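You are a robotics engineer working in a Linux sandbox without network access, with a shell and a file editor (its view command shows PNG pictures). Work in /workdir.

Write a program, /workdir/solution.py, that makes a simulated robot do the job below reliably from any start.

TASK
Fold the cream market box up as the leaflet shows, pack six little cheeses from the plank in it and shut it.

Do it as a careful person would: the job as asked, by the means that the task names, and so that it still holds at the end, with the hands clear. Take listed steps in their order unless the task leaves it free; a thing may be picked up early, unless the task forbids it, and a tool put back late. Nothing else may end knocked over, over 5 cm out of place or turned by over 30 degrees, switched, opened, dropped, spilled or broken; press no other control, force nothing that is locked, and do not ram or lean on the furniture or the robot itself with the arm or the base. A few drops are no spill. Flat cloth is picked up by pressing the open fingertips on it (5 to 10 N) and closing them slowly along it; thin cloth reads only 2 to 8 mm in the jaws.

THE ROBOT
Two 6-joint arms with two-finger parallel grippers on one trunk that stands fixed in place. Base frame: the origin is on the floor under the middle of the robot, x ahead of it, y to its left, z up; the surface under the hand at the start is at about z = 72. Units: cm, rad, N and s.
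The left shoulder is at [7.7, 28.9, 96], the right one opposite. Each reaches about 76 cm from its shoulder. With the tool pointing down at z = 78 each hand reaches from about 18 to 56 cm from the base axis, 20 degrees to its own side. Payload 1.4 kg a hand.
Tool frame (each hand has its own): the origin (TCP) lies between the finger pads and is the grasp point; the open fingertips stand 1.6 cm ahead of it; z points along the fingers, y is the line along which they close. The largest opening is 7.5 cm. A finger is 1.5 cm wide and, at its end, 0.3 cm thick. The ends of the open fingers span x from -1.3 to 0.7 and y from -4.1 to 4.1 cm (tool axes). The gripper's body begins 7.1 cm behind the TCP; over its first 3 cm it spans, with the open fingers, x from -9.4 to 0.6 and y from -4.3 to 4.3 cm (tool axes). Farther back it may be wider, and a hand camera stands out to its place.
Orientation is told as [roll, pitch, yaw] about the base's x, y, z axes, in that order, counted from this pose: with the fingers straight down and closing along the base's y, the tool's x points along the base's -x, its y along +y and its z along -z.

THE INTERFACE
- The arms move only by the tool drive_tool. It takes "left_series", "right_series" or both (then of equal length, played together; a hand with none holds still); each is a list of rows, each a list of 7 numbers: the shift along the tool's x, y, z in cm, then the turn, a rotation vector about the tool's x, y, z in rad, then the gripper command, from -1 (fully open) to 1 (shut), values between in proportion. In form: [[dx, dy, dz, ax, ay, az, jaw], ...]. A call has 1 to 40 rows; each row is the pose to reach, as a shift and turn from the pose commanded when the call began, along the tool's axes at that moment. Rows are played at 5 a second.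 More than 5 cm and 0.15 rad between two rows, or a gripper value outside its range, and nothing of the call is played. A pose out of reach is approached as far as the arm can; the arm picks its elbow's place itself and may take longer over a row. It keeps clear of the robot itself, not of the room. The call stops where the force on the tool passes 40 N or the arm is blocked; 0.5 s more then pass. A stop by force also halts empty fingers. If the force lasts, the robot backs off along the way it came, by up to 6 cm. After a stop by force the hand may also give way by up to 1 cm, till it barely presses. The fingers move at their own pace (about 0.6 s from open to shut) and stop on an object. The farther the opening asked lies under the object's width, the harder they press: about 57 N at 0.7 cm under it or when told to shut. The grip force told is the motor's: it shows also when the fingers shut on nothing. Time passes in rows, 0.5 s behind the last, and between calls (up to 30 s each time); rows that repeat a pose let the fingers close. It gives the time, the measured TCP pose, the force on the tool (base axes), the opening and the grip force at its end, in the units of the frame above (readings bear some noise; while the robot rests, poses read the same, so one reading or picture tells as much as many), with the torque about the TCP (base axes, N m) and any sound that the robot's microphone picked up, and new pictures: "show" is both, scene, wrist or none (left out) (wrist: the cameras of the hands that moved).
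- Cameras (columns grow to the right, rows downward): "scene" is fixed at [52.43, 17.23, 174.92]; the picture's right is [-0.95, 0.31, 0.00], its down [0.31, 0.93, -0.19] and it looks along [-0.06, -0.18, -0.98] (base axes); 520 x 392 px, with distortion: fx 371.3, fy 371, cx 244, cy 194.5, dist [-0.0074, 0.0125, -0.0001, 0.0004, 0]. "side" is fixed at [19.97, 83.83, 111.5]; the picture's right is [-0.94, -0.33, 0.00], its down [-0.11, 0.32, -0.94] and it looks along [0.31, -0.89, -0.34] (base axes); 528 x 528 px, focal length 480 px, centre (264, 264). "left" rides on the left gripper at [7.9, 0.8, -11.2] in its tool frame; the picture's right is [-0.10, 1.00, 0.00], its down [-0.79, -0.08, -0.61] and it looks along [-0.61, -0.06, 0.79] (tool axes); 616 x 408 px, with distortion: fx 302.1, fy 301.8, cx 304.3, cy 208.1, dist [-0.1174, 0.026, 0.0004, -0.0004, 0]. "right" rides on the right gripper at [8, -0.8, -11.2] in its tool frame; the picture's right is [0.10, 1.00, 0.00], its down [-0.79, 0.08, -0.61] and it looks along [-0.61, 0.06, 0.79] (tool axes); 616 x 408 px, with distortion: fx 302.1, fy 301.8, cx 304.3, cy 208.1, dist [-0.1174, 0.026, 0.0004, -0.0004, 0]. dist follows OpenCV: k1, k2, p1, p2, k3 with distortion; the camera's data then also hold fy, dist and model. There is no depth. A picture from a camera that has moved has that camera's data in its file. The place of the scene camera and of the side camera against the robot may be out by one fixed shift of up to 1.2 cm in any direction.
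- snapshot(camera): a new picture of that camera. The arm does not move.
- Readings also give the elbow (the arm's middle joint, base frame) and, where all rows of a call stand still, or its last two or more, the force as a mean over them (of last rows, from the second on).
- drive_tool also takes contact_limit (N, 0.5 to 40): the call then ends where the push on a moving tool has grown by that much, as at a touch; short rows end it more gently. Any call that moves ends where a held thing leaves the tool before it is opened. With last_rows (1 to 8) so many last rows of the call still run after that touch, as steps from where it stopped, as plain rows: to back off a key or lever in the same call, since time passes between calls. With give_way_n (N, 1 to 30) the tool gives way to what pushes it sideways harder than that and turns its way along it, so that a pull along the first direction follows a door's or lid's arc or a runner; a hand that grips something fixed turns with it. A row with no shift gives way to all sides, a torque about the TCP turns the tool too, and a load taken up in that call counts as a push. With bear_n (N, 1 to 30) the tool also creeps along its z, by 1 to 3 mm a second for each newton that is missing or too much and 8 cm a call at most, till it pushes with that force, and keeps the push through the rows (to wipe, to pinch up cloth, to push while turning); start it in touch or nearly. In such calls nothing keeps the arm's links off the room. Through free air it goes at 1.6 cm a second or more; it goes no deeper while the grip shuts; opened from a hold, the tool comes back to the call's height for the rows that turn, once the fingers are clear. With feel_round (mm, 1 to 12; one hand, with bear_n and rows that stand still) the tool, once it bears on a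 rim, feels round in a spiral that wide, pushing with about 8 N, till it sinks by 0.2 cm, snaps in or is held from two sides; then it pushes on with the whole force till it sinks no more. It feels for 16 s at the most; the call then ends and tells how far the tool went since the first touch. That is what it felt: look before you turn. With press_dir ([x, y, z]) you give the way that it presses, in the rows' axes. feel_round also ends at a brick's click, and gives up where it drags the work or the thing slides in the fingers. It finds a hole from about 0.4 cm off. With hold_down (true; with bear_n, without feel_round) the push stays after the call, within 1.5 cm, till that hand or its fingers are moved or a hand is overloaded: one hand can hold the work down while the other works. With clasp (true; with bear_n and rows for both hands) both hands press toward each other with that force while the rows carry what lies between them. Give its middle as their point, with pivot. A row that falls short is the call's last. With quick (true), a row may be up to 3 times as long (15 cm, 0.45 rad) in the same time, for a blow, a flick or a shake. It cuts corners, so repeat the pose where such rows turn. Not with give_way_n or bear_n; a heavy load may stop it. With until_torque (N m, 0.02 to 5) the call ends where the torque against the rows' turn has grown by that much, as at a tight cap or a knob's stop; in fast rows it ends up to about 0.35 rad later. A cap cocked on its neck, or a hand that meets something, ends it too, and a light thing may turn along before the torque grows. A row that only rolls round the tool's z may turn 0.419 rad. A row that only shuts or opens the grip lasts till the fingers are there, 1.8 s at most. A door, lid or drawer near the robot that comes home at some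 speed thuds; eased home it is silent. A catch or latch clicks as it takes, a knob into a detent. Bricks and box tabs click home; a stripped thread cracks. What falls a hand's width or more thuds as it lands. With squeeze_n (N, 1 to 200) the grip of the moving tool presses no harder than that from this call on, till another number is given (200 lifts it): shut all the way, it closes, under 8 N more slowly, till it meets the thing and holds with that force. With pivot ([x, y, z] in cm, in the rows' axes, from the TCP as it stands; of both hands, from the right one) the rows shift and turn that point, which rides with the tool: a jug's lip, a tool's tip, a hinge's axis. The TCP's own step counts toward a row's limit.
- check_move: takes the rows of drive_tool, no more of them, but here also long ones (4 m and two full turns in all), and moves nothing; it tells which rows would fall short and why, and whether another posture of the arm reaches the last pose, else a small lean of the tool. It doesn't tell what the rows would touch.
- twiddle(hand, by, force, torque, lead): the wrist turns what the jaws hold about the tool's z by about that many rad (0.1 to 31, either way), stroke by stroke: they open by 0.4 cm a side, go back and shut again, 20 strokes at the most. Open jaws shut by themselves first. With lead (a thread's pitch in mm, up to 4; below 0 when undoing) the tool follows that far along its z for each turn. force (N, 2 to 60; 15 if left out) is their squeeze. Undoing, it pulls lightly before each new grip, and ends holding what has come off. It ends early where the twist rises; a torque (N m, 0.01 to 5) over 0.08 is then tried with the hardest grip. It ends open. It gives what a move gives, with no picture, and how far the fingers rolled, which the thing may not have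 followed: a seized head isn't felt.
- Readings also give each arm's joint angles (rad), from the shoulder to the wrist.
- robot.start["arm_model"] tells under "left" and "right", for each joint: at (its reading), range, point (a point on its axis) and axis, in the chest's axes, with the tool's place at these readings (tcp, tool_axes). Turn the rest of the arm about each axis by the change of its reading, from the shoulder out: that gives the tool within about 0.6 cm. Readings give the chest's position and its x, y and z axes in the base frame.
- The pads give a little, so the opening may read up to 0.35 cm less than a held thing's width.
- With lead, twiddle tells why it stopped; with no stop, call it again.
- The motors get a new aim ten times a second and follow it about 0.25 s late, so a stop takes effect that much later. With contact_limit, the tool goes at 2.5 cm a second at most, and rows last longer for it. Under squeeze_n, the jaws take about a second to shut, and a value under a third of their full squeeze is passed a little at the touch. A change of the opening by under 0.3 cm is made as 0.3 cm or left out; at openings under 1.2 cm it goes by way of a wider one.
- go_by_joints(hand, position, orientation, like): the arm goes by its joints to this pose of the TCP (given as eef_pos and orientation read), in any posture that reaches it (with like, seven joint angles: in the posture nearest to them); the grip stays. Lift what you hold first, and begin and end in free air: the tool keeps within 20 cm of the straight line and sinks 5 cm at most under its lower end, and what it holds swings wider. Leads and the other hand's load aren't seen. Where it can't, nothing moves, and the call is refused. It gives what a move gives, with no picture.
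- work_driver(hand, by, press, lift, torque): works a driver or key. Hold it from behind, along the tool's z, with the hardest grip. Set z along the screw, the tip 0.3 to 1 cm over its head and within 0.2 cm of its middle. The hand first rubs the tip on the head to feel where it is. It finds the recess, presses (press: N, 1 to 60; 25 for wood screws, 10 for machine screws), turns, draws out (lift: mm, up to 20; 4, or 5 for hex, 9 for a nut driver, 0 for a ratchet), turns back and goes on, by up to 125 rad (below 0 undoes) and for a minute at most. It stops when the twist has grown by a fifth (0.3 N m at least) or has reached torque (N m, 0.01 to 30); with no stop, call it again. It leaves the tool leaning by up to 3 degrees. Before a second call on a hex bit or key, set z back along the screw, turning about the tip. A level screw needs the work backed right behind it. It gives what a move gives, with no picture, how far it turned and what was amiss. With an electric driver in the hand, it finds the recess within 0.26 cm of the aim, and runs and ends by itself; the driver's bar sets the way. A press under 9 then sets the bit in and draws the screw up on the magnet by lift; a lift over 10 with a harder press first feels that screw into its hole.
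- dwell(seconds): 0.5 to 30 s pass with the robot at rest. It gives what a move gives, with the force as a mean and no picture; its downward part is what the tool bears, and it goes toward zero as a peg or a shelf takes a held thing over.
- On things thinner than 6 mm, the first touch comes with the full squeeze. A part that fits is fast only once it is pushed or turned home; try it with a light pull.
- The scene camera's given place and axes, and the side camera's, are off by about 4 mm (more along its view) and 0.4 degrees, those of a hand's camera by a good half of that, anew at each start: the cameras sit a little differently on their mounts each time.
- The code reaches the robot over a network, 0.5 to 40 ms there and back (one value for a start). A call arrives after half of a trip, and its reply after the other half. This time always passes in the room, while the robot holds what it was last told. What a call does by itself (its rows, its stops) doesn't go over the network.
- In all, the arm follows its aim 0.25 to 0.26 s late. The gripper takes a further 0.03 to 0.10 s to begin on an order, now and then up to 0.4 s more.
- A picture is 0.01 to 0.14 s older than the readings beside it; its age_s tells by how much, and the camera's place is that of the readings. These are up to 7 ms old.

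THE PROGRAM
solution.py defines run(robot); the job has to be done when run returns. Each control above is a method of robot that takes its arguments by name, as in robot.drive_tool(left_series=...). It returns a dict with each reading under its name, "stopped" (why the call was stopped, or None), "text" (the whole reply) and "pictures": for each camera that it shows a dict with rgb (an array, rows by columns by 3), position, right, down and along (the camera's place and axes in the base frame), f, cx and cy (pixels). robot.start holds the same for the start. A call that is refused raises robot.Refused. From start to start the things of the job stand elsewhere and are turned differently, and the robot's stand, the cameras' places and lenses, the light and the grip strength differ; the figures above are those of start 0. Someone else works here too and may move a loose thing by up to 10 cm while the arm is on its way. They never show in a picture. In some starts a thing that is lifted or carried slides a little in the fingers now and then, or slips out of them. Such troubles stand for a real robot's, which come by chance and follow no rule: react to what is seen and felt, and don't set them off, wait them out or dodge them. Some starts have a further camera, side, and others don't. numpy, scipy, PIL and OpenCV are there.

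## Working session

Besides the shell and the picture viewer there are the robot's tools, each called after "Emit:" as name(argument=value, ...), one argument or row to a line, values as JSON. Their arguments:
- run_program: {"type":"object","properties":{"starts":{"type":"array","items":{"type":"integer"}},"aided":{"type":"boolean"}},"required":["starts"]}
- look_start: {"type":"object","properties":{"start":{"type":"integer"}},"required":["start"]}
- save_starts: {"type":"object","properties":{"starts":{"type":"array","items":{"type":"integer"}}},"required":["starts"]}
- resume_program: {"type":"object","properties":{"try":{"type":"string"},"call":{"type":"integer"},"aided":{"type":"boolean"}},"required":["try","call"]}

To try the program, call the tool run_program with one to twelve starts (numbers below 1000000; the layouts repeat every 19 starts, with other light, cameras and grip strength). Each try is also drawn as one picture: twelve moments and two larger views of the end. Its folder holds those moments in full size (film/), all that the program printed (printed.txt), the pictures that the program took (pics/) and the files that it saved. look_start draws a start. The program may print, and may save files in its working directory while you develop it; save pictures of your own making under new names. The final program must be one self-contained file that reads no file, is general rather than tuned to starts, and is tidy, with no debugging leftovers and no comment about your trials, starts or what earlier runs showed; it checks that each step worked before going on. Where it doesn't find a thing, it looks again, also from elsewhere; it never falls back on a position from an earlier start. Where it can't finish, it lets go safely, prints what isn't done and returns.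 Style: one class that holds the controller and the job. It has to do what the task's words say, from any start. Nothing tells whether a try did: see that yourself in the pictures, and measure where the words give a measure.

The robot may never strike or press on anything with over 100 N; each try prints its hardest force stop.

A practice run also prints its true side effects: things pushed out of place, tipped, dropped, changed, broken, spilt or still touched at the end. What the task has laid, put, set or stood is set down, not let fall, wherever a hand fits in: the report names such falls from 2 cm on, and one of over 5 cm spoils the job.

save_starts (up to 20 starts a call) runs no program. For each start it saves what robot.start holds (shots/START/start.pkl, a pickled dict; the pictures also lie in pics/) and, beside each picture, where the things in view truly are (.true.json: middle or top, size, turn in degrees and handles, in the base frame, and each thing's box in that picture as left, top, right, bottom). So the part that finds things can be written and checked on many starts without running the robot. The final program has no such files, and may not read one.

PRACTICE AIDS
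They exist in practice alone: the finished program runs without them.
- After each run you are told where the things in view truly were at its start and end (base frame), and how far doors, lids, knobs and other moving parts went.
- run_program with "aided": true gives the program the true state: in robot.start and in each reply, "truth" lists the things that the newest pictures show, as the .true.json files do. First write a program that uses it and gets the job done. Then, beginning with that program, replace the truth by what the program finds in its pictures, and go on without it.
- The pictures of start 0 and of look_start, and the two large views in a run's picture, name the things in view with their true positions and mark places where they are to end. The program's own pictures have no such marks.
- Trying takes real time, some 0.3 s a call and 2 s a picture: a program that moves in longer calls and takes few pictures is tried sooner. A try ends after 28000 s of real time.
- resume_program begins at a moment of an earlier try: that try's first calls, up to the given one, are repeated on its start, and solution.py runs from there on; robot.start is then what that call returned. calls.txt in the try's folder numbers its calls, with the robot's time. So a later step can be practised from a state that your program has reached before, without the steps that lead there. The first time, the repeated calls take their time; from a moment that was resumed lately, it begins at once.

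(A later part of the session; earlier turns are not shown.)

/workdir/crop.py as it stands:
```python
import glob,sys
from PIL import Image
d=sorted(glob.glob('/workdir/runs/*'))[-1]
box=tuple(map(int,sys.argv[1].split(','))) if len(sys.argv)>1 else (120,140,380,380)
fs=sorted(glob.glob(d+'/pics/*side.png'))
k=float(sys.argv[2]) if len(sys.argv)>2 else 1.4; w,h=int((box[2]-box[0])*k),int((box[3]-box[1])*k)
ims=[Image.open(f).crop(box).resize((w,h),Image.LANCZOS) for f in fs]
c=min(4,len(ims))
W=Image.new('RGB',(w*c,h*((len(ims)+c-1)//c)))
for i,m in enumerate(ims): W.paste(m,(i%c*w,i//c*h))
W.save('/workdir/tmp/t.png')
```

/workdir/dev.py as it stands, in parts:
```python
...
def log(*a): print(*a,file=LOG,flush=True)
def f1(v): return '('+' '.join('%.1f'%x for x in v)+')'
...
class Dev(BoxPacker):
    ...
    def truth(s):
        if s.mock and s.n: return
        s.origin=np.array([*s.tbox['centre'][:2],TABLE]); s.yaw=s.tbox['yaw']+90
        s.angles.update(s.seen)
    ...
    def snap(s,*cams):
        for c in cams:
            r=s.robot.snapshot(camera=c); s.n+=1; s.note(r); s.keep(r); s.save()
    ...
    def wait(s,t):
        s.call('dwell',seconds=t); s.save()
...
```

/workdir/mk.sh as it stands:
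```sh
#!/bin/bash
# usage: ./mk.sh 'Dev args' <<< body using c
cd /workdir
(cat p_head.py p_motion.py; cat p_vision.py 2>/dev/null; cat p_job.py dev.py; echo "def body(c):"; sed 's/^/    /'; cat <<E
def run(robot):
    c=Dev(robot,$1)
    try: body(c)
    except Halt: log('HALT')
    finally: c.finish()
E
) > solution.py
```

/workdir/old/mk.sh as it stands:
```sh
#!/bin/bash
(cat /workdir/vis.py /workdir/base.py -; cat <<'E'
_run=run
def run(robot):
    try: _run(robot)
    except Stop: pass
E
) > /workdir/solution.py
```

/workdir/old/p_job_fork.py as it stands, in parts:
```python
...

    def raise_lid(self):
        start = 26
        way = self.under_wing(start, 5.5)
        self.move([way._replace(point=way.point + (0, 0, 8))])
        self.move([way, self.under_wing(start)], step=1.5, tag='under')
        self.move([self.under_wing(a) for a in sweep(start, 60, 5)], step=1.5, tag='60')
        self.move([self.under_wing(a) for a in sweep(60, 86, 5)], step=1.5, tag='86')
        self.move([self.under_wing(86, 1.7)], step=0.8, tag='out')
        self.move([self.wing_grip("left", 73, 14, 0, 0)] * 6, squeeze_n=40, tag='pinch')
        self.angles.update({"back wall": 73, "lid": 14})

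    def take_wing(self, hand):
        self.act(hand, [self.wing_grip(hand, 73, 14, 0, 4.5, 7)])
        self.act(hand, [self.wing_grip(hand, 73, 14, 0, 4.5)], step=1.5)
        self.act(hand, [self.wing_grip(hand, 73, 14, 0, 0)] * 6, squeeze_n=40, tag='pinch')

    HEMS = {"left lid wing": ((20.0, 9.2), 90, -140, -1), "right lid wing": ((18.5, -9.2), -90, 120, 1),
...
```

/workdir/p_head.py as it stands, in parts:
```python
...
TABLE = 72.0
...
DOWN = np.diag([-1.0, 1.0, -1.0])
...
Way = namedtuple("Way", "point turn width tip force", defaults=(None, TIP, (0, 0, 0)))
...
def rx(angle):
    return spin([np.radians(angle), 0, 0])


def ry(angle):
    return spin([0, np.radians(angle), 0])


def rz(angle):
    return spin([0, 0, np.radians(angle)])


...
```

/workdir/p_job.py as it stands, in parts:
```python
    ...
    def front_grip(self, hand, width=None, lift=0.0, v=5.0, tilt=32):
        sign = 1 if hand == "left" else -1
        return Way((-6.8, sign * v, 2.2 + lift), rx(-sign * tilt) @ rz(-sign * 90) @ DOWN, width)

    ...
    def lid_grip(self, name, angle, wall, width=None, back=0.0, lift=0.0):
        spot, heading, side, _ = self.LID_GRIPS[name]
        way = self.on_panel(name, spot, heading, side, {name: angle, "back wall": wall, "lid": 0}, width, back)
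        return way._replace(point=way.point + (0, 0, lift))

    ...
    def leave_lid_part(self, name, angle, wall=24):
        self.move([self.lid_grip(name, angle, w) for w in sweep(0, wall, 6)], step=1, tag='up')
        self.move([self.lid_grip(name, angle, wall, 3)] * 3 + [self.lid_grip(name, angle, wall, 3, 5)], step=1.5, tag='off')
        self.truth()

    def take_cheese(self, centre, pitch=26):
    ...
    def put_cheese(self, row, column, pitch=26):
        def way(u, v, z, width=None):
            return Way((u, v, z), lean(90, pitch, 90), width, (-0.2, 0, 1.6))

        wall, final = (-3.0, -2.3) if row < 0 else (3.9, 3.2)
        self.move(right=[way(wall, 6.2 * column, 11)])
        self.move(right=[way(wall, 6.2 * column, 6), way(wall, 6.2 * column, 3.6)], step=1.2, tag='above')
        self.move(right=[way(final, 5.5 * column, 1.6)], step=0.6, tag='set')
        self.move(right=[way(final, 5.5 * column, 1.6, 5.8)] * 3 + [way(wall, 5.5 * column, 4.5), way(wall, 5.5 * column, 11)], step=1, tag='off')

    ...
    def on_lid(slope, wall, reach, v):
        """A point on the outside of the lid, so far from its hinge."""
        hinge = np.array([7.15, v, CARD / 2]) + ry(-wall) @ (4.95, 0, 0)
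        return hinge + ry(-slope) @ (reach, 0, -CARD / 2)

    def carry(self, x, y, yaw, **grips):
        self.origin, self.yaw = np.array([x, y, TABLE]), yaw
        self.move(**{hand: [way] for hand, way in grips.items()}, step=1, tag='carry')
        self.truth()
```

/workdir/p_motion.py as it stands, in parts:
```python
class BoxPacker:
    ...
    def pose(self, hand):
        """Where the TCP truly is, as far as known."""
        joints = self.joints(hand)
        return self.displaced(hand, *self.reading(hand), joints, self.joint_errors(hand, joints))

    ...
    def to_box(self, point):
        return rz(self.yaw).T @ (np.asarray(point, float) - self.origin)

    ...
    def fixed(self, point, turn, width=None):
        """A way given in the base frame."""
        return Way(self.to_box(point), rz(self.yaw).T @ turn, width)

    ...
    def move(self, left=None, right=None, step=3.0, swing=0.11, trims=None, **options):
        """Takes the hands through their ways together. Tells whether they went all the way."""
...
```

View /workdir/tmp/t.png

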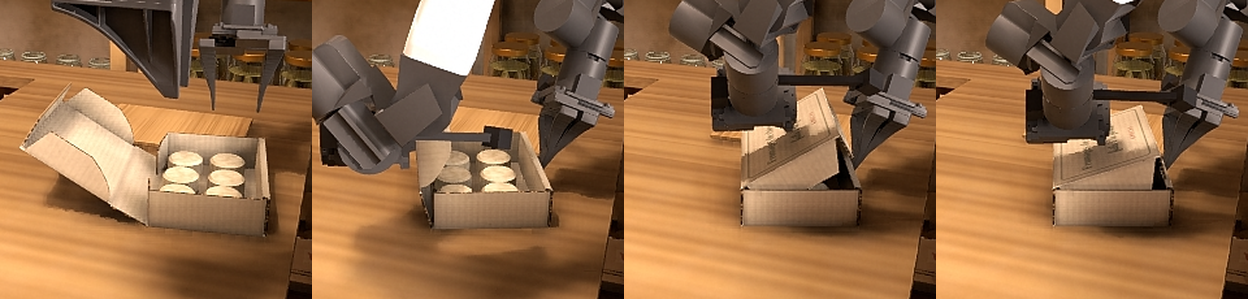

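```bash
cd /workdir && ./mk.sh 'resume=(52,219)' <<'EOF'
c.truth(); c.hide=('WT','IW','FW','LFE','RFE','LBE','RBE')
def at(u,z,f=0): return Way((u,0,z),rx(-45)@DOWN,0,(0.4,0,1.6),(0,0,-f))
c.move([at(0.6,7.3,2)],step=.6,tag='b1')
c.move([at(1.2,7.2,2)],step=.6,tag='b2')
c.move([at(1.2,6.4,2)],step=.6,tag='d1'); c.snap('side')
c.move([at(.6,5.3,3)],step=.6,tag='d2')
c.move([at(0,5.3,7)],step=.6,tag='d3'); c.snap('side')
c.wait(12)
c.move([at(0,5.3,0),at(0,6.5)],step=.6,tag='up1')
c.move([at(0,9)],step=.6,tag='up2'); c.wait(5); c.snap('side')
c.move([at(0,14)],step=.6,tag='up3'); c.snap('side')
EOF
python3 dry.py 0
```

```text
call 1 arms 2.3 cam-flank @1;
call 2 arms 2.4 cam-flank @1;
call 3 arms 2.5 cam-flank @1;
call 5 arms 2.5 cam-flank @1;
call 6 arms 2.9 cam-flank @1;
call 9 arms 2.0 cam-flank @5;
call 10 arms 2.0 cam-flank @1;
call 13 arms 2.6 cam-flank @1;
dry ok
```

Emit:
resume_program(
  try="runs/052_start0",
  call=219,
  aided=true,
)

```text
start 0: the program ran to its end; ended at 638 s after 14 calls; force stops 0; side effects: cheese box front is still touched; cheese box lid is still touched; picture: runs/053_start0/film.png
truly, at the start (base frame, cm): cream market box middle [41.6, 13.0, 72.1], turned -88.0 degrees; little cheese middle [45.0, -17.7, 74.2], turned 120.0 degrees; cream market box inside top [41.8, 13.0, 72.3], turned -88.0 degrees; little cheese middle [36.8, -17.7, 74.2], turned -5.0 degrees; little cheese middle [36.8, -9.3, 74.2], turned -59.0 degrees; little cheese middle [53.2, -17.7, 74.2], turned 66.0 degrees; little cheese middle [45.0, -9.3, 74.2], turned -162.0 degrees; little cheese middle [53.2, -9.3, 74.2], turned -56.0 degrees; plank middle [45.0, -13.5, 72.5], turned -90.0 degrees; cream market box front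 wall middle [32.0, 12.6, 72.1], turned to -0.0 degrees (shut 90.0, open 0.0); cream market box wall top middle [29.2, 12.5, 72.1], turned to 0.0 degrees (shut 90.0, open 0.0); cream market box inner wall middle [26.5, 12.4, 72.1], turned to 0.0 degrees (shut 90.0, open 0.0); cream market box right front ear middle [32.4, 0.5, 72.1], turned to -0.0 degrees (shut 90.0, open 0.0); cream market box right side middle [42.1, 0.9, 72.1], turned to 0.0 degrees (shut 90.0, open 0.0); cream market box left front ear middle [31.4, 24.7, 72.1], turned to -0.0 degrees (shut 90.0, open 0.0); cream market box left side middle [41.2, 25.1, 72.1], turned to -0.0 degrees (shut 90.0, open 0.0)
truly, at the end (base frame, cm): cream market box middle [39.4, 8.7, 72.1], turned -71.0 degrees; little cheese middle [43.4, 9.3, 73.5], turned 47.0 degrees; cream market box inside top [39.5, 8.8, 72.3], turned -71.0 degrees; little cheese middle [41.6, 14.6, 73.5], turned -20.0 degrees; little cheese middle [45.0, 3.9, 73.5], turned 171.0 degrees; little cheese middle [37.6, 7.2, 73.5], turned -117.0 degrees; little cheese middle [36.2, 12.3, 73.5], turned 125.0 degrees; little cheese middle [39.4, 1.7, 73.5], turned -6.0 degrees; cream market box wall top middle [32.9, 6.5, 77.1], turned to 79.6 degrees (shut 90.0, open 0.0); cream market box front wall middle [32.6, 6.4, 74.6], turned to 89.5 degrees (shut 90.0, open 0.0); cream market box inner wall middle [33.2, 6.6, 74.8], turned to 99.4 degrees (shut 90.0, open 0.0); cream market box lid flap middle [37.3, 8.0, 85.3], turned to 91.6 degrees (shut 90.0, open 0.0); cream market box lid middle [42.9, 10.0, 81.8], turned to 56.0 degrees (shut 90.0, open 0.0); cream market box left lid wing middle [38.4, 18.1, 80.8], turned to 90.0 degrees (shut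 90.0, open 0.0); cream market box right lid wing middle [44.4, 0.8, 80.8], turned to 92.0 degrees (shut 90.0, open 0.0); cream market box right side middle [42.6, -0.4, 74.6], turned to 88.7 degrees (shut 90.0, open 0.0)
truly, parts that move: cream market box front wall turns from 90 (shut) to 0 (open) degrees: -0 at the start, -0 to 89.6 on the way, 89.5 at the end; cream market box wall top turns from 90 (shut) to 0 (open) degrees: 0 at the start, 0 to 80.1 on the way, 79.6 at the end; cream market box inner wall turns from 90 (shut) to 0 (open) degrees: 0 at the start, 0 to 100.3 on the way, 99.4 at the end; cream market box right front ear turns from 90 (shut) to 0 (open) degrees: -0 at the start, -0 to 89.6 on the way, 89.6 at the end; cream market box right side turns from 90 (shut) to 0 (open) degrees: 0 at the start, 0 to 88.8 on the way, 88.7 at the end; cream market box left front ear turns from 90 (shut) to 0 (open) degrees: -0 at the start, -0 to -0 on the way, -0 at the end; cream market box left side turns from 90 (shut) to 0 (open) degrees: -0 at the start, -0 to 88.6 on the way, 88.6 at the end; cream market box right back ear turns from 90 (shut) to 0 (open) degrees: 82.1 at the start, 82.1 to 82.1 on the way, 82.1 at the end
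```

```bash
cd /workdir && ./lg 230; python3 crop.py 200,200,400,380 1.5
```

```text
/workdir/runs/053_start0
220 b1 l(0.6 0.2 7.2) d(0.0 0.2 -0.1) F(-1.7 0.6 1.5) B(0.0 0.0)+0/0 L=71 LF=92 BW=90 LLW=90 
221 b2 l(1.1 0.0 7.1) d(-0.1 0.0 -0.1) F(0.3 0.3 1.6) B(0.0 0.0)+0/0 L=70 LF=92 BW=90 LLW=90 
222 d1 l(1.4 -0.2 6.9) d(0.2 -0.2 0.5) F(0.1 0.1 1.4) B(0.0 0.0)+0/0 L=71 LF=92 BW=90 LLW=90 
224 d2 l(1.7 -0.6 6.6) d(1.1 -0.6 1.3) F(1.2 1.0 6.4) B(0.0 0.0)+0/0 L=71 LF=92 BW=90 
225 d3 l(1.7 -0.6 6.5) d(1.7 -0.6 1.2) F(2.2 2.2 10.8) B(0.0 0.0)+0/0 L=71 LF=92 BW=90 
228 up1 l(0.8 -0.5 7.1) d(0.8 -0.5 0.6) F(-0.3 -0.1 1.9) B(0.0 0.0)+0/0 L=71 LF=92 BW=90 LLW=90 
229 up2 l(0.1 -0.1 9.0) d(0.1 -0.1 0.0) F(0.9 0.0 -1.5) B(0.0 0.0)+0/0 L=62 LF=92 LLW=90 BW=89 
232 up3 l(-0.0 0.1 13.8) d(-0.0 0.1 -0.2) F(0.6 -0.2 0.2) B(0.0 0.0)+0/0 LF=92 L=56 LLW=90 RLW=92 
```

View /workdir/tmp/t.png

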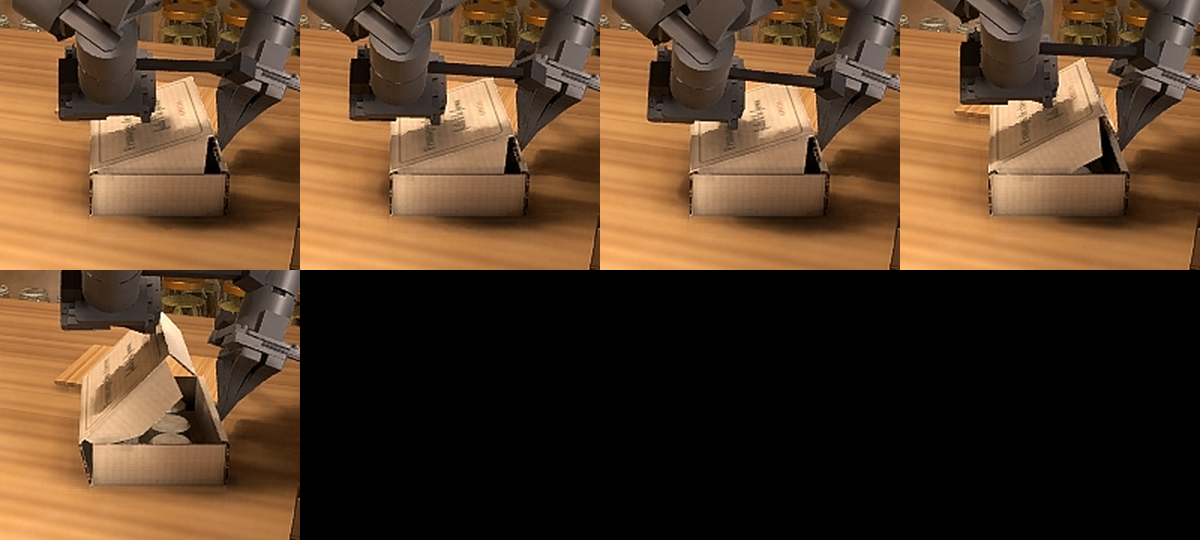

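```bash
cd /workdir && ./mk.sh 'resume=(52,219)' <<'EOF'
c.truth(); c.hide=('WT','IW','FW','LFE','RFE','LBE','RBE')
def at(u,z,f=0,h=0): return Way((u,1,z),rx(-45)@ry(10)@DOWN,0,(0.4,0,1.6),(-h,0,-f))
def stop(u,z,v=-1): return Way((u,v,z),rx(35)@ry(-25)@rz(90)@DOWN,0,(0,-0.3,1.6))
c.move([at(0,7.4,1.5)],[stop(-8,3),stop(-8,6.2)],step=1,tag='b1')
c.move(right=[stop(-5.6,6.0)],step=.5,tag='push'); c.snap('side')
c.move([at(0,6.2,3)],step=.6,tag='d1')
c.move(right=[stop(-8.5,6.0),stop(-12,9,-8)],step=1,tag='away'); c.snap('side')
c.move([at(0,5.3,3)],step=.6,tag='d2')
c.move([at(-2,5.3,7)],step=.6,tag='d3'); c.snap('side')
c.wait(12)
c.move([at(-2,5.3,0),at(-2,6.5)],step=.6,tag='up1')
c.move([at(-2,9)],step=.6,tag='up2'); c.wait(5); c.snap('side')
c.move([at(0,16)],step=.6,tag='up3')
EOF
python3 dry.py 0
```

```text
call 1 right 2.6 flank @1;
call 5 right 1.7 flank @7;
dry ok
```

Emit:
resume_program(
  try="runs/052_start0",
  call=219,
  aided=true,
)

```text
start 0: the program ran to its end; ended at 644 s after 15 calls; force stops 0; side effects: cheese box lid is still touched; picture: runs/054_start0/film.png
truly, at the start (base frame, cm): cream market box middle [41.6, 13.0, 72.1], turned -88.0 degrees; little cheese middle [45.0, -17.7, 74.2], turned 120.0 degrees; cream market box inside top [41.8, 13.0, 72.3], turned -88.0 degrees; little cheese middle [36.8, -17.7, 74.2], turned -5.0 degrees; little cheese middle [36.8, -9.3, 74.2], turned -59.0 degrees; little cheese middle [53.2, -17.7, 74.2], turned 66.0 degrees; little cheese middle [45.0, -9.3, 74.2], turned -162.0 degrees; little cheese middle [53.2, -9.3, 74.2], turned -56.0 degrees; plank middle [45.0, -13.5, 72.5], turned -90.0 degrees; cream market box front wall middle [32.0, 12.6, 72.1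], turned to -0.0 degrees (shut 90.0, open 0.0); cream market box wall top middle [29.2, 12.5, 72.1], turned to 0.0 degrees (shut 90.0, open 0.0); cream market box inner wall middle [26.5, 12.4, 72.1], turned to 0.0 degrees (shut 90.0, open 0.0); cream market box right front ear middle [32.4, 0.5, 72.1], turned to -0.0 degrees (shut 90.0, open 0.0); cream market box right side middle [42.1, 0.9, 72.1], turned to 0.0 degrees (shut 90.0, open 0.0); cream market box left front ear middle [31.4, 24.7, 72.1], turned to -0.0 degrees (shut 90.0, open 0.0); cream market box left side middle [41.2, 25.1, 72.1], turned to -0.0 degrees (shut 90.0, open 0.0)
truly, at the end (base frame, cm): cream market box middle [39.3, 8.7, 72.1], turned -71.0 degrees; little cheese middle [43.3, 9.3, 73.5], turned 47.0 degrees; cream market box inside top [39.5, 8.8, 72.3], turned -71.0 degrees; little cheese middle [41.6, 14.6, 73.5], turned -20.0 degrees; little cheese middle [45.0, 3.9, 73.5], turned 171.0 degrees; little cheese middle [37.6, 7.2, 73.5], turned -117.0 degrees; little cheese middle [36.2, 12.3, 73.5], turned 125.0 degrees; little cheese middle [39.4, 1.7, 73.5], turned -6.0 degrees; cream market box lid flap middle [38.8, 8.6, 86.2], turned to 91.7 degrees (shut 90.0, open 0.0); cream market box lid middle [44.0, 10.4, 82.1], turned to 57.9 degrees (shut 90.0, open 0.0); cream market box right front ear middle [35.1, 0.1, 74.6], turned to 89.6 degrees (shut 90.0, open 0.0); cream market box left lid wing middle [39.4, 18.5, 81.2], turned to 90.0 degrees (shut 90.0, open 0.0); cream market box wall top middle [32.9, 6.5, 77.1], turned to 79.6 degrees (shut 90.0, open 0.0); cream market box front wall middle [32.5, 6.4, 74.6], turned to 89.5 degrees (shut 90.0, open 0.0); cream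 market box inner wall middle [33.2, 6.6, 74.8], turned to 99.4 degrees (shut 90.0, open 0.0); cream market box right lid wing middle [45.5, 1.1, 81.2], turned to 87.9 degrees (shut 90.0, open 0.0)
truly, parts that move: cream market box front wall turns from 90 (shut) to 0 (open) degrees: -0 at the start, -0 to 89.5 on the way, 89.5 at the end; cream market box wall top turns from 90 (shut) to 0 (open) degrees: 0 at the start, 0 to 79.6 on the way, 79.6 at the end; cream market box inner wall turns from 90 (shut) to 0 (open) degrees: 0 at the start, 0 to 99.4 on the way, 99.4 at the end; cream market box right front ear turns from 90 (shut) to 0 (open) degrees: -0 at the start, -0 to 89.6 on the way, 89.6 at the end; cream market box right side turns from 90 (shut) to 0 (open) degrees: 0 at the start, 0 to 89.5 on the way, 89.5 at the end; cream market box left front ear turns from 90 (shut) to 0 (open) degrees: -0 at the start, -0 to -0 on the way, -0 at the end; cream market box left side turns from 90 (shut) to 0 (open) degrees: -0 at the start, -0 to 89.5 on the way, 89.5 at the end; cream market box lid turns from 90 (shut) to 0 (open) degrees: 71 at the start, 57.9 to 92.4 on the way, 57.9 at the end
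```

```bash
cd /workdir && ./lg 230; python3 crop.py 200,200,400,380 1.5
```

```text
/workdir/runs/054_start0
220 b1 l(0.4 0.9 7.4) d(0.4 -0.1 0.0) F(-1.2 -0.3 0.9) r(-8.2 -1.2 5.8) d(-0.2 -0.2 -0.4) F(0.1 -0.6 -1.4) B(0.0 0.0)+0/0 L=70 LF=92 LLW=90 BW=90 LS=89 RLW=92 RS=89 
221 push r(-6.0 -1.0 5.9) d(-0.4 -0.0 -0.1) F(-1.5 -1.1 0.2) B(0.0 0.0)+0/0 L=70 LF=104 LLW=90 BW=90 RLW=92 LS=89 RS=89 
223 d1 l(0.1 0.9 6.3) d(0.1 -0.1 0.1) F(-2.1 0.2 3.1) B(0.0 0.0)+0/0 L=79 LF=103 LLW=90 BW=90 LS=89 RLW=92 RS=89 
224 away r(-11.9 -8.0 8.9) d(0.1 0.0 -0.1) F(0.7 -0.1 -0.1) B(0.0 0.0)+0/0 L=79 LF=97 LLW=90 BW=90 LS=89 RLW=92 RS=89 
226 d2 l(0.0 1.0 5.4) d(0.0 -0.0 0.1) F(0.0 0.6 3.5) B(0.0 0.0)+0/0 L=87 BW=90 LLW=90 LF=93 LS=89 RLW=88 RS=89 
227 d3 l(-1.0 1.2 4.7) d(1.0 0.2 -0.6) F(2.0 -0.8 4.7) B(-0.1 0.0)+0/0 L=92 LF=91 LLW=90 BW=90 LS=90 RLW=88 RS=90 
230 up1 l(-1.9 1.0 6.3) d(0.1 -0.0 -0.2) F(0.2 -0.2 -0.1) B(-0.1 0.0)+0/0 L=86 LF=92 LLW=90 LS=90 BW=87 RLW=88 RS=90 
231 up2 l(-2.0 1.1 8.8) d(-0.0 0.1 -0.2) F(-0.3 0.7 0.7) B(-0.1 0.0)+0/0 L=74 LF=92 LLW=90 LS=90 BW=85 RLW=88 RS=90 
234 up3 l(-0.1 1.0 15.6) d(-0.1 0.0 -0.4) F(-0.6 0.5 -0.9) B(-0.1 0.0)+0/0 LF=92 L=58 LLW=90 RLW=88 RS=90 LS=90 BW=68 
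```

View /workdir/tmp/t.png

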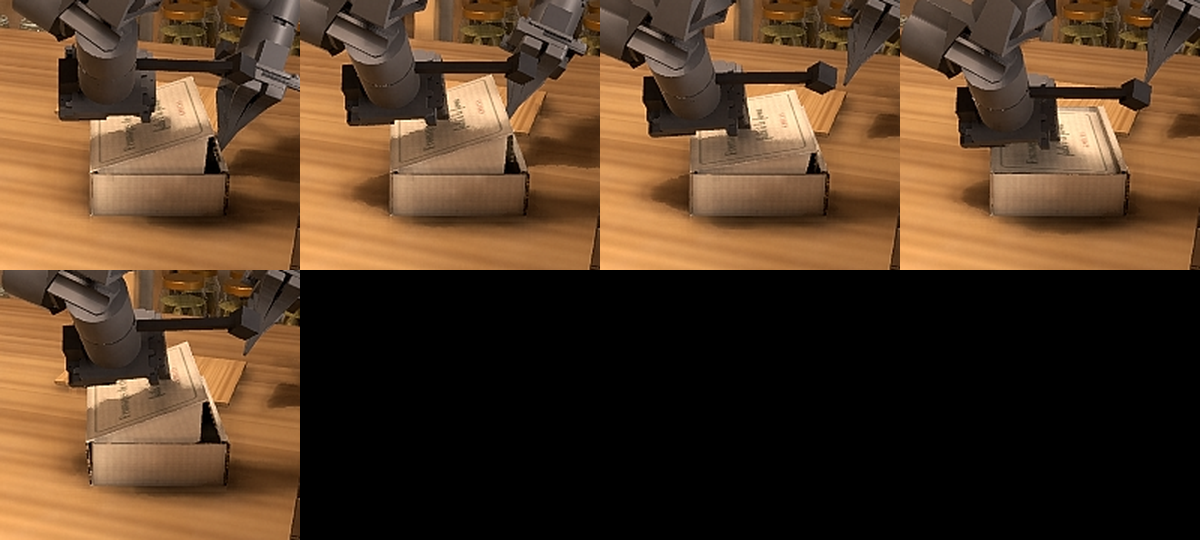

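```bash
cd /workdir && cut -c1-170 runs/049_start0/log.txt | tail -22; cat lg
```

```text
121 back l(19.8 -8.9 2.4) d(0.3 0.2 0.0) F(2.3 1.3 3.8) w0.19 B(1.3 0.1)+1/26 RLW=93 BW=26 
122 carry l(19.6 -9.0 2.7) d(0.1 0.1 0.2) F(-2.5 2.2 1.0) w0.19 B(1.3 0.3)+0/27 RLW=92 BW=26 
123 up l(17.3 -9.0 6.8) d(-0.1 0.1 -0.6) F(1.3 -0.1 -0.8) w0.19 B(0.1 -0.1)+1/5 RLW=93 L=2 BW=26 
124 off l(13.8 -9.0 10.4) d(0.2 -0.1 -0.3) F(1.3 -0.7 -0.2) B(0.0 -0.1)+1/0 RLW=92 L=2 BW=26 
126  l(16.0 15.5 12.8) d(-0.2 -0.1 -0.1) F(-1.8 -1.6 1.4) B(0.0 0.0)+0/0 L=2 BW=26 
127 at l(18.1 11.7 6.0) d(-0.0 0.1 0.1) F(-1.1 0.7 0.7) B(0.0 0.0)+0/0 L=2 BW=26 RLW=92 
128 pinch l(18.0 11.5 5.9) d(-0.1 -0.1 0.1) F(0.3 0.7 1.2) w0.23 B(-0.0 -0.1)+0/5 LLW=23 L=7 BW=25 RLW=92 
130 down l(19.5 10.4 2.7) d(0.0 -0.4 0.7) F(1.1 0.2 0.2) w0.23 B(0.8 -0.5)+0/26 LLW=45 BW=25 RLW=92 
131 over l(20.0 7.0 1.8) d(0.5 -0.0 1.1) F(-2.3 1.0 2.0) w0.19 B(1.3 0.5)+2/25 LLW=154 BW=25 RLW=92 
134 back l(19.8 9.6 3.1) d(0.3 0.5 0.8) F(-1.8 -0.4 4.7) w0.19 B(1.4 0.4)+1/26 LLW=93 BW=25 RLW=92 
135 carry l(20.0 7.4 3.2) d(0.5 -1.7 0.6) F(-1.2 -2.8 2.5) w0.19 B(1.3 -2.4)+0/26 LLW=88 BW=25 RLW=92 
136 up l(17.4 9.0 7.4) d(-0.0 -0.1 0.0) F(0.5 0.4 -0.6) w0.19 B(0.4 -1.1)+2/6 LLW=90 L=3 BW=25 RLW=92 
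137 off l(13.7 9.1 10.1) d(0.1 0.2 -0.3) F(1.1 1.0 -0.8) B(0.3 -1.2)+2/0 LLW=90 L=3 BW=26 RLW=92 
139  l(28.4 -2.1 19.4) d(-0.1 0.2 0.0) F(-3.7 1.6 0.0) B(0.0 0.0)+0/0 L=3 RLW=92 LLW=90 BW=26 
140 at l(25.3 -4.9 9.8) d(-0.0 0.1 0.1) F(3.2 -2.2 -0.9) B(0.0 0.0)+0/0 L=3 RLW=92 LLW=90 BW=26 
141 pinch l(25.2 -4.8 9.7) d(-0.1 0.2 -0.0) F(-0.3 0.4 1.1) w0.19 B(0.0 -0.1)+0/2 LF=11 L=4 RLW=92 LLW=90 BW=25 
143 down l(26.5 -4.9 2.8) d(-0.3 0.1 0.9) F(2.4 -1.9 -0.4) w0.19 B(0.3 -0.4)+1/25 LF=43 L=4 RLW=92 LLW=90 BW=25 
144 over l(23.9 -5.2 2.2) d(-0.1 -0.2 0.6) F(0.1 -0.2 0.8) w0.19 B(1.1 -1.1)+1/26 LF=125 RLW=92 LLW=90 BW=25 
147 back l(26.2 -5.2 2.5) d(0.2 -0.2 0.3) F(-0.7 1.9 1.1) w0.19 B(1.1 -0.7)+0/26 LF=76 RLW=92 LLW=90 BW=25 
148 carry l(26.5 -5.1 2.7) d(0.5 -0.1 0.3) F(-2.3 2.1 1.8) w0.19 B(1.4 -0.8)+1/26 LF=75 RLW=92 LLW=90 BW=26 
149 up l(23.4 -5.0 9.7) d(-0.0 0.0 -0.2) F(1.8 -1.1 -0.9) w0.19 B(0.2 -0.7)+1/4 LF=75 L=2 RLW=92 LLW=90 BW=26 
150 off l(23.0 -2.0 13.7) d(0.2 -0.1 -0.0) F(0.5 -1.7 -1.0) B(0.2 -0.7)+1/0 LF=74 L=2 RLW=92 LLW=90 BW=26 
#!/bin/bash
d=$(ls -d /workdir/runs/* | tail -1); echo $d; cut -c1-${1:-230} $d/log.txt; tail -n 5 $d/printed.txt 2>/dev/null
```

```bash
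cd /workdir && python3 - <<'EOF'
s=open('p_job.py').read()
s=s.replace('''    def carry(self, x, y''','''    def raise_lid(self):
        def under(slope, wall, reach, v=9.2, tilt=68, drop=0.0):
            return Way(self.on_lid(slope, wall, reach, v) - (0, 0, drop), rx(-tilt) @ DOWN, 0, (0.7, -1.5, -1.8))

        self.move([under(27, 26, 11, 16, drop=-4)])
        self.move([under(27, 26, 11, 15, drop=1.2), under(27, 26, 11, drop=1.2)], step=1.5, tag='under')
        self.move([under(40, 38, 11), under(55, 50, 11), under(72, 64, 11, 8.5, 75)], step=1.2, tag='up')

    def lid_push(self, slope, wall, reach, v=0.0, tilt=45, down=0.0, drag=0.0):
        return Way(self.on_lid(slope, wall, reach, v), rx(-tilt) @ DOWN, 0, (0.4, 0, 1.6), (-drag, 0, -down))

    @staticmethod
    def front_stop(u, z, pitch=30, v=-1.0):
        return Way((u, v, z), rx(35) @ ry(-pitch) @ rz(90) @ DOWN, 0, (0, -0.3, 1.6))

    def carry(self, x, y''')
s=s.replace('''        wall, final = (-3.0, -2.3) if row < 0 else (3.9, 3.2)
''','''        wall, final = (-3.0, -2.3) if row < 0 else (3.9, 3.2)
        column += 0.14
''')
open('p_job.py','w').write(s)
EOF
cat > tmp/pack.txt <<'EOF'
for pose in((37,11,40),(33,9,5)):
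    c.origin,c.yaw=np.array([*pose[:2],TABLE]),pose[2]
    c.move([c.lid_grip(n,0.6*FIN,0)],step=1,tag='carry')
c.leave_lid_part(n,0.6*FIN)
c.move([c.fixed((32,36,95),DOWN)]); c.snap('scene')
C=sorted([x['centre'] for x in c.cheeses_true]) if not c.mock else [(x,y,74) for x in(36.8,45,53.2) for y in(-9.3,-17.7)]
for p,(row,col) in zip(C,((1,0),(1,1),(1,-1),(-1,0),(-1,1),(-1,-1))):
    c.take_cheese(p); c.truth(); c.put_cheese(row,col)
if not c.mock: c.truth(); log([f1(c.to_box(x['centre'])) for x in c.cheeses_true if x['centre'][1]>-3])
c.hide=('WT','IW','FW','LFE','RFE','LBE','RBE')
c.move(right=[c.front_grip('right',3,8)]); c.move(right=[c.front_grip('right',3,1)],step=1.5)
c.move(right=[c.front_grip('right',0,1)]*5,squeeze_n=50,tag='front')
c.carry(39,10,25,right=c.front_grip('right',0,1))
c.raise_lid()
c.move(right=[c.front_grip('right',3,1)]*3+[c.front_grip('right',3,5)],step=1.5,tag='leave'); c.truth()
S,P=c.front_stop,c.lid_push
c.move(right=[S(-9,8),S(-9,3),S(-7.3,3)],step=1.5,tag='stop')
c.move([P(85,72,10.5,2,72),P(100,82,10,0,65,0,1.5),P(115,88,9,0,55,.5,2)],step=1,tag='115'); c.truth()
c.move([P(130,90,8,0,50,1.5,2),P(150,90,7,0,45,1.5,1)],step=1,tag='150'); c.snap('side'); c.truth()
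c.move(right=[S(-8.3,3.5),S(-8.6,6.8)],step=1,tag='b1')
c.move(right=[S(-5.6,6.3,24)],step=.5,tag='push'); c.snap('side')
c.move([P(168,90,7,0,45,3,0)],step=.6,tag='d1')
c.move(right=[S(-8.5,6.3),S(-10,9,v=-12)],step=1,tag='away'); c.snap('side')
c.move([P(180,90,8,0,45,7,1)],step=.6,tag='d3')
c.wait(12)
c.move([P(180,90,8),P(165,90,8)],step=.6,tag='up1'); c.wait(10)
c.move([P(140,90,10)],step=.6,tag='up2'); c.snap('side')
EOF
(echo "n='lid flap'; FIN=100
c.move([c.lid_grip(n,a,0,lift=-.5) for a in sweep(50,FIN)],step=1,tag='over')
c.wait(8)
c.move([c.lid_grip(n,a,0,lift=-.2) for a in sweep(FIN,.6*FIN)],step=1,tag='back')"; cat tmp/pack.txt) | ./mk.sh 'resume=(49,143)'; python3 dry.py 0
```

```text
call 4 left short by 2.1 12 [60.1 25.3 76.4] [-0.11  1.44  0.46  1.18  0.73 -0.71]
call 4 left joint -0.1 j2 @11;
call 5 left short by 8.9 17 [60.2  7.4 77. ] [ 0.24  1.43  0.46  1.33  0.75 -1.03]
call 6 left short by 8.4 0 [60.1  7.4 77.7] [ 0.24  1.41  0.46  1.33  0.76 -1.03]
call 6 left joint 2.6 j2 @12;
call 7 left short by 1.3 5 [57.6  9.8 87.7] [ 0.24  1.2   0.44  1.32  0.89 -1.1 ]
call 7 left joint 2.6 j2 @1;
call 8 left joint 2.5 j3 @1;
call 59 right 1.7 flank @4;
call 60 right 1.7 flank @1;
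call 61 right 2.6 flank @1;
call 66 right 1.4 flank @5;
call 70 right 1.7 flank @6;
call 71 right 2.2 flank @1;
call 74 right 1.8 flank @3;
dry ok
```

Emit:
resume_program(
  try="runs/049_start0",
  call=143,
  aided=true,
)

```text
start 0: the program ran to its end; ended at 639 s after 81 calls; force stops 0; side effects: cheese box lid is still touched; crottin was dropped, not set down; crottin was dropped, not set down; little cheese was let fall 7 cm into its place; picture: runs/055_start0/film.png
truly, at the start (base frame, cm): cream market box middle [41.6, 13.0, 72.1], turned -88.0 degrees; little cheese middle [45.0, -17.7, 74.2], turned 120.0 degrees; cream market box inside top [41.8, 13.0, 72.3], turned -88.0 degrees; little cheese middle [36.8, -17.7, 74.2], turned -5.0 degrees; little cheese middle [36.8, -9.3, 74.2], turned -59.0 degrees; little cheese middle [53.2, -17.7, 74.2], turned 66.0 degrees; little cheese middle [45.0, -9.3, 74.2], turned -162.0 degrees; little cheese middle [53.2, -9.3, 74.2], turned -56.0 degrees; plank middle [45.0, -13.5, 72.5], turned -90.0 degrees; cream market box front wall middle [32.0, 12.6, 72.1], turned to -0.0 degrees (shut 90.0, open 0.0); cream market box wall top middle [29.2, 12.5, 72.1], turned to 0.0 degrees (shut 90.0, open 0.0); cream market box inner wall middle [26.5, 12.4, 72.1], turned to 0.0 degrees (shut 90.0, open 0.0); cream market box right front ear middle [32.4, 0.5, 72.1], turned to -0.0 degrees (shut 90.0, open 0.0); cream market box right side middle [42.1, 0.9, 72.1], turned to 0.0 degrees (shut 90.0, open 0.0); cream market box left front ear middle [31.4, 24.7, 72.1], turned to -0.0 degrees (shut 90.0, open 0.0); cream market box left side middle [41.2, 25.1, 72.1], turned to -0.0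 degrees (shut 90.0, open 0.0)
truly, at the end (base frame, cm): cream market box middle [38.1, 11.0, 72.1], turned -65.0 degrees; little cheese middle [41.6, 12.2, 73.5], turned 53.0 degrees; little cheese middle [38.3, -2.6, 73.2], turned -33.0 degrees; little cheese middle [44.2, -17.6, 74.2], turned 114.0 degrees; little cheese middle [36.2, 9.5, 73.5], turned -109.0 degrees; little cheese middle [33.4, 14.0, 73.5], turned 126.0 degrees; little cheese middle [38.9, 4.2, 73.5], turned 0.0 degrees; cream market box lid middle [40.4, 12.1, 81.0], turned to 61.4 degrees (shut 90.0, open 0.0); cream market box lid flap middle [33.7, 9.0, 84.6], turned to 45.7 degrees (shut 90.0, open 0.0); cream market box left lid wing middle [35.3, 19.8, 79.7], turned to 90.0 degrees (shut 90.0, open 0.0); cream market box right front ear middle [34.8, 2.0, 74.7], turned to 89.6 degrees (shut 90.0, open 0.0); cream market box wall top middle [31.9, 8.1, 77.1], turned to 79.5 degrees (shut 90.0, open 0.0); cream market box right lid wing middle [43.0, 3.2, 79.7], turned to 90.4 degrees (shut 90.0, open 0.0); cream market box inner wall middle [32.3, 8.3, 74.8], turned to 99.5 degrees (shut 90.0, open 0.0); cream market box back wall middle [44.9, 14.2, 74.6], turned to 82.1 degrees (shut 90.0, open 0.0); cream market box front wall middle [31.6, 8.0, 74.6], turned to 89.5 degrees (shut 90.0, open 0.0)
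truly, parts that move: cream market box front wall turns from 90 (shut) to 0 (open) degrees: -0 at the start, -0 to 89.6 on the way, 89.5 at the end; cream market box wall top turns from 90 (shut) to 0 (open) degrees: 0 at the start, 0 to 80.8 on the way, 79.5 at the end; cream market box inner wall turns from 90 (shut) to 0 (open) degrees: 0 at the start, 0 to 100.2 on the way, 99.5 at the end; cream market box right front ear turns from 90 (shut) to 0 (open) degrees: -0 at the start, -0 to 89.7 on the way, 89.6 at the end; cream market box right side turns from 90 (shut) to 0 (open) degrees: 0 at the start, 0 to 88.7 on the way, 88.7 at the end; cream market box left front ear turns from 90 (shut) to 0 (open) degrees: -0 at the start, -0 to 89.9 on the way, 89.6 at the end; cream market box left side turns from 90 (shut) to 0 (open) degrees: -0 at the start, -0 to 88.7 on the way, 88.6 at the end; cream market box right back ear turns from 90 (shut) to 0 (open) degrees: 82.9 at the start, 82.1 to 90 on the way, 90 at the end
```

```bash
cd /workdir && ./lg 200 | tail -24; python3 crop.py 200,200,400,380 1.5
```

```text
196 lift r(2.4 -32.9 10.9) d(-0.0 0.2 -1.1) F(1.0 -0.8 -0.9) w4.98 B(0.0 0.0)+0/0 LLW=90 LF=57 L=3 RLW=90 
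197  r(-3.0 -5.2 10.7) d(-0.0 0.1 -0.3) F(-1.7 -0.2 -0.2) w4.98 B(0.0 0.0)+0/0 BW=28 
198 above r(-3.1 -5.3 3.6) d(-0.1 -0.0 -0.0) F(-1.8 1.2 -0.1) w4.98 B(0.0 0.0)+0/0 BW=28 
199 set r(-2.4 -4.7 1.7) d(-0.1 -0.0 0.1) F(-2.2 -0.6 0.8) w4.98 B(0.0 0.0)+0/0 BW=28 
200 off r(-3.1 -4.8 10.3) d(-0.1 -0.1 -0.7) F(-0.3 0.3 -0.6) B(0.0 0.0)+0/0 BW=28 
['(3.7 -0.3 1.5)', '(-4.3 -14.4 1.2)', '(-2.4 -0.5 1.5)', '(-2.9 4.8 1.5)', '(-2.3 -6.5 1.5)']
201  r(-7.0 -4.9 9.8) d(-0.2 0.1 -0.4) F(-1.0 -0.1 0.3) w4.45 B(0.0 0.0)+0/0 RS=89 LLW=90 
202  r(-6.7 -4.8 3.3) d(0.1 0.2 0.1) F(-0.0 -0.3 0.4) B(0.0 0.0)+0/0 RS=89 LS=89 
203 front r(-6.8 -4.8 3.2) d(0.0 0.2 -0.0) F(-0.1 0.6 -0.1) w0.87 B(0.1 0.1)+0/0 RS=89 LS=89 
204 carry r(-7.2 -4.2 3.1) d(-0.4 0.8 -0.1) F(-0.4 0.8 0.9) w0.87 B(-0.4 1.5)+3/1 RS=89 LS=89 
205  l(21.5 15.7 11.0) d(0.0 -0.3 -0.2) F(0.4 -0.3 1.9) B(0.1 -0.0)-1/1 RS=89 LLW=90 
206 under l(21.2 9.1 5.3) d(-0.3 -0.1 -0.7) F(1.8 0.3 0.0) B(0.1 -0.0)-1/1 LLW=90 RS=89 L=3 LF=57 
207 up l(13.2 8.5 14.2) d(0.3 0.0 -0.8) F(1.2 0.7 -1.9) B(0.1 -0.0)-1/1 LLW=90 RS=89 L=8 LF=57 
208 leave r(-7.1 -4.9 6.6) d(-0.3 0.1 -0.6) F(1.1 -0.0 -1.1) B(0.2 -0.1)-1/0 LLW=90 L=9 RS=89 LF=57 
209 stop r(-7.4 -0.8 3.0) d(-0.1 0.2 -0.0) F(-0.4 0.5 -0.9) B(0.0 0.0)+0/0 LLW=90 L=9 LF=57 
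210 115 l(3.4 -0.2 13.1) d(-0.3 -0.2 -0.2) F(4.7 -1.2 1.0) B(0.1 -0.3)-3/0 L=24 LF=57 LLW=90 
211 150 l(1.1 -0.1 8.8) d(-0.1 -0.1 0.1) F(-0.3 0.7 1.9) B(0.0 0.0)+0/0 L=56 LF=57 LLW=90 
213 b1 r(-8.6 -0.9 6.5) d(-0.0 0.1 -0.3) F(0.9 -0.7 0.0) B(0.0 0.0)+0/0 L=56 LF=57 LLW=90 BW=90 
214 push r(-6.9 -0.9 5.6) d(-1.3 0.1 -0.7) F(-3.7 -0.5 0.2) B(0.0 0.0)+0/0 L=56 LF=68 LLW=90 BW=90 
216 d1 l(2.4 -0.9 7.9) d(2.1 -0.9 1.2) F(1.4 -0.8 3.6) B(0.0 0.0)+0/0 L=56 LF=68 BW=90 
217 away r(-9.8 -11.8 8.8) d(0.2 0.2 -0.2) F(-0.7 0.6 -0.3) B(0.0 0.0)+0/0 L=60 BW=90 LF=57 LLW=90 RLW=90 
219 d3 l(0.3 0.1 5.3) d(1.1 0.1 0.0) F(0.8 3.5 10.5) B(-0.3 0.1)+1/0 L=86 BW=90 LLW=90 LF=36 
221 up1 l(-0.6 -0.2 7.0) d(-0.1 -0.2 -0.3) F(0.1 0.6 0.8) B(-0.3 0.1)+1/0 L=78 LF=46 BW=87 LLW=90 
223 up2 l(-0.7 -0.1 11.1) d(-0.3 -0.1 -0.5) F(-1.0 0.4 -0.3) B(-0.3 0.1)+1/0 L=61 LF=46 LLW=90 RLW=90 BW=82 
```

View /workdir/tmp/t.png

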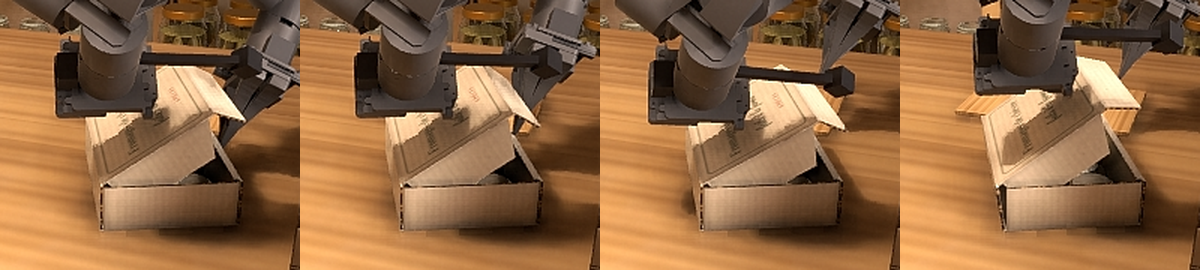

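```bash
cd /workdir && ./lg 200 | head -36
```

```text
/workdir/runs/055_start0
144 over l(24.6 -5.0 2.5) d(-0.4 -0.0 0.5) F(-1.0 2.7 7.0) w0.19 B(0.5 -0.9)+1/26 LF=98 RLW=92 LLW=90 BW=25 
146 back l(26.6 -5.1 2.3) d(0.1 -0.1 0.3) F(-1.1 0.3 -0.2) w0.19 B(0.8 -0.6)+0/26 LF=60 RLW=92 LLW=90 BW=25 
147 carry l(27.3 -3.0 2.5) d(0.7 2.0 0.3) F(1.6 0.1 -0.2) w0.19 B(1.2 -1.1)+7/26 LF=60 RLW=92 LLW=90 BW=25  left hand out of reach, approached as far as the arm can: row 11 (row 11: the arm can't take
148 carry l(28.0 14.5 2.5) d(1.5 19.5 0.3) F(-1.9 0.1 0.4) w0.19 B(5.4 1.4)+41/26 LF=60 RLW=92 LLW=90 BW=25  left hand out of reach, approached as far as the arm can: row 1 (row 1: the arm can't take 
149 up l(27.7 13.5 2.6) d(3.7 18.5 -7.3) F(0.0 0.4 0.3) w0.19 B(4.6 1.2)+39/25 LF=60 RLW=92 LLW=90 BW=26  left hand out of reach, approached as far as the arm can: row 2 (row 2: the arm can't take tha
150 off l(24.2 -2.5 8.9) d(-0.2 -0.5 -4.9) F(-0.8 0.1 0.1) B(1.1 0.1)+17/0 RLW=90 LF=57 L=3 BW=26 LLW=90  left hand out of reach, approached as far as the arm can: row 13 (row 13: the arm can't take t
151  l(8.3 25.5 22.6) d(0.2 -0.1 -0.4) F(1.8 -0.5 -0.1) B(-6.5 4.5)+23/0 LLW=90 LF=57 L=4 RLW=90 BW=28 
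153  r(-7.6 -26.0 10.3) d(0.0 -0.1 0.3) F(-0.3 -0.3 0.7) B(-6.5 4.5)+23/0 LLW=90 LF=57 L=4 RLW=90 
154 down r(-7.5 -26.0 2.3) d(0.0 -0.0 0.2) F(-1.7 0.6 0.9) B(-6.5 4.5)+23/0 LLW=90 LF=57 L=4 
155 grip r(-7.6 -25.9 2.2) d(-0.0 0.1 0.1) F(0.2 -0.7 0.6) w4.94 B(-6.5 4.5)+23/0 LLW=90 LF=57 L=4 
156 lift r(-7.8 -25.9 11.7) d(-0.3 0.0 -0.3) F(0.5 -0.7 -1.3) w4.94 B(-6.5 4.5)+23/0 LLW=90 LF=57 L=4 RLW=90 
157  r(3.7 0.7 11.0) d(-0.2 -0.1 0.0) F(-4.2 -1.0 -0.6) w4.94 B(0.0 0.0)+0/0 BW=28 L=4 
158 above r(3.8 0.8 3.9) d(-0.1 -0.1 0.3) F(-0.4 -0.2 0.0) w4.94 B(0.0 0.0)+0/0 BW=28 
159 set r(3.3 0.7 1.9) d(0.1 -0.0 0.3) F(0.5 -0.2 0.0) w4.94 B(0.0 0.0)+0/0 BW=28 
160 off r(3.7 0.7 10.5) d(-0.2 -0.1 -0.5) F(-1.7 0.1 -1.2) B(0.0 0.0)+0/0 BW=28 L=4 
161  r(-6.9 -21.6 9.9) d(0.0 0.0 -0.1) F(2.5 -0.6 -0.8) B(0.0 0.0)+0/0 LLW=90 LF=57 
162 down r(-6.8 -21.6 2.4) d(0.1 0.0 0.3) F(0.2 -0.4 0.9) B(0.0 0.0)+0/0 LLW=90 LF=57 
163 grip r(-6.9 -21.7 2.2) d(0.0 -0.1 0.1) F(-0.2 -0.6 -0.5) w4.94 B(0.0 0.0)+0/0 LLW=90 LF=57 
164 lift r(-7.3 -21.5 11.5) d(-0.4 0.1 -0.5) F(0.1 0.4 -1.3) w4.94 B(0.0 0.0)+0/0 LLW=90 LF=57 L=4 
165  r(-1.7 -7.9 11.7) d(-5.6 -15.0 0.7) F(-1.6 0.1 0.7) w1.98 B(0.0 0.0)+0/0 LLW=90 BW=28 stopped in row 6 (right hand): the held thing left the tool; the commanded pose is now the measured one heard
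166 above r(4.1 7.0 4.1) d(0.2 -0.1 0.5) F(2.8 0.5 -0.5) B(0.0 0.0)+0/0 BW=28 LLW=90 
167 set r(3.1 6.3 1.4) d(-0.1 0.0 -0.2) F(0.8 -0.3 1.4) B(0.0 0.0)+0/0 BW=28 
168 off r(3.8 6.2 10.4) d(-0.1 -0.0 -0.6) F(-0.8 -0.0 -0.6) B(0.1 0.1)+0/0 BW=28 LLW=90 L=4 
169  r(-7.3 -33.2 10.0) d(-0.2 0.2 0.0) F(0.3 0.1 -0.7) B(0.1 0.1)+0/0 LLW=90 LF=57 L=4 RLW=90 
170 down r(-7.0 -33.3 2.4) d(0.1 0.1 0.3) F(-0.1 -0.4 0.4) B(0.1 0.1)+0/0 LLW=90 LF=57 L=4 RLW=90 
171 grip r(-7.1 -33.2 2.2) d(-0.0 0.1 0.1) F(0.5 0.5 0.7) w4.94 B(0.1 0.1)+0/0 LLW=90 LF=57 L=4 RLW=90 
172 lift r(-7.2 -33.1 10.4) d(-0.1 0.3 -1.6) F(-0.4 -0.0 0.0) w3.08 B(0.1 0.1)+0/0 LLW=90 LF=57 L=4 RLW=90 stopped in row 7 (right hand): the held thing left the tool; the commanded pose is now the me
173  r(4.0 -5.4 11.2) d(0.1 -0.0 0.2) F(2.3 0.3 0.4) B(0.0 0.0)+0/0 RLW=90 BW=28 L=4 
174 above r(4.0 -5.4 4.0) d(0.1 -0.1 0.4) F(-1.1 0.2 0.1) B(0.0 0.0)+0/0 BW=28 RLW=90 
175 set r(3.5 -4.9 1.9) d(0.3 -0.2 0.3) F(0.6 0.3 1.1) B(0.0 0.0)+0/0 BW=28 RLW=90 
176 off r(3.8 -4.9 10.5) d(-0.1 -0.2 -0.5) F(0.4 -0.2 -0.1) B(0.6 -0.4)+3/0 BW=28 RLW=90 
177  r(-1.4 -27.3 9.7) d(-0.2 0.2 -0.3) F(-0.8 1.3 0.4) B(0.6 -0.4)+3/0 LLW=90 LF=57 L=4 RLW=90 
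178 down r(-1.0 -27.4 2.4) d(0.2 0.1 0.3) F(0.3 0.1 0.8) B(0.6 -0.4)+3/0 LLW=90 LF=57 L=4 RLW=90 
179 grip r(-1.1 -27.5 2.3) d(0.1 -0.0 0.2) F(-0.6 0.9 1.2) w4.94 B(0.6 -0.4)+3/0 LLW=90 LF=57 L=4 
180 lift r(-1.7 -27.4 11.4) d(-0.5 0.1 -0.6) F(-0.8 -0.6 -1.0) w4.94 B(0.6 -0.4)+3/0 LLW=90 LF=57 L=4 
```

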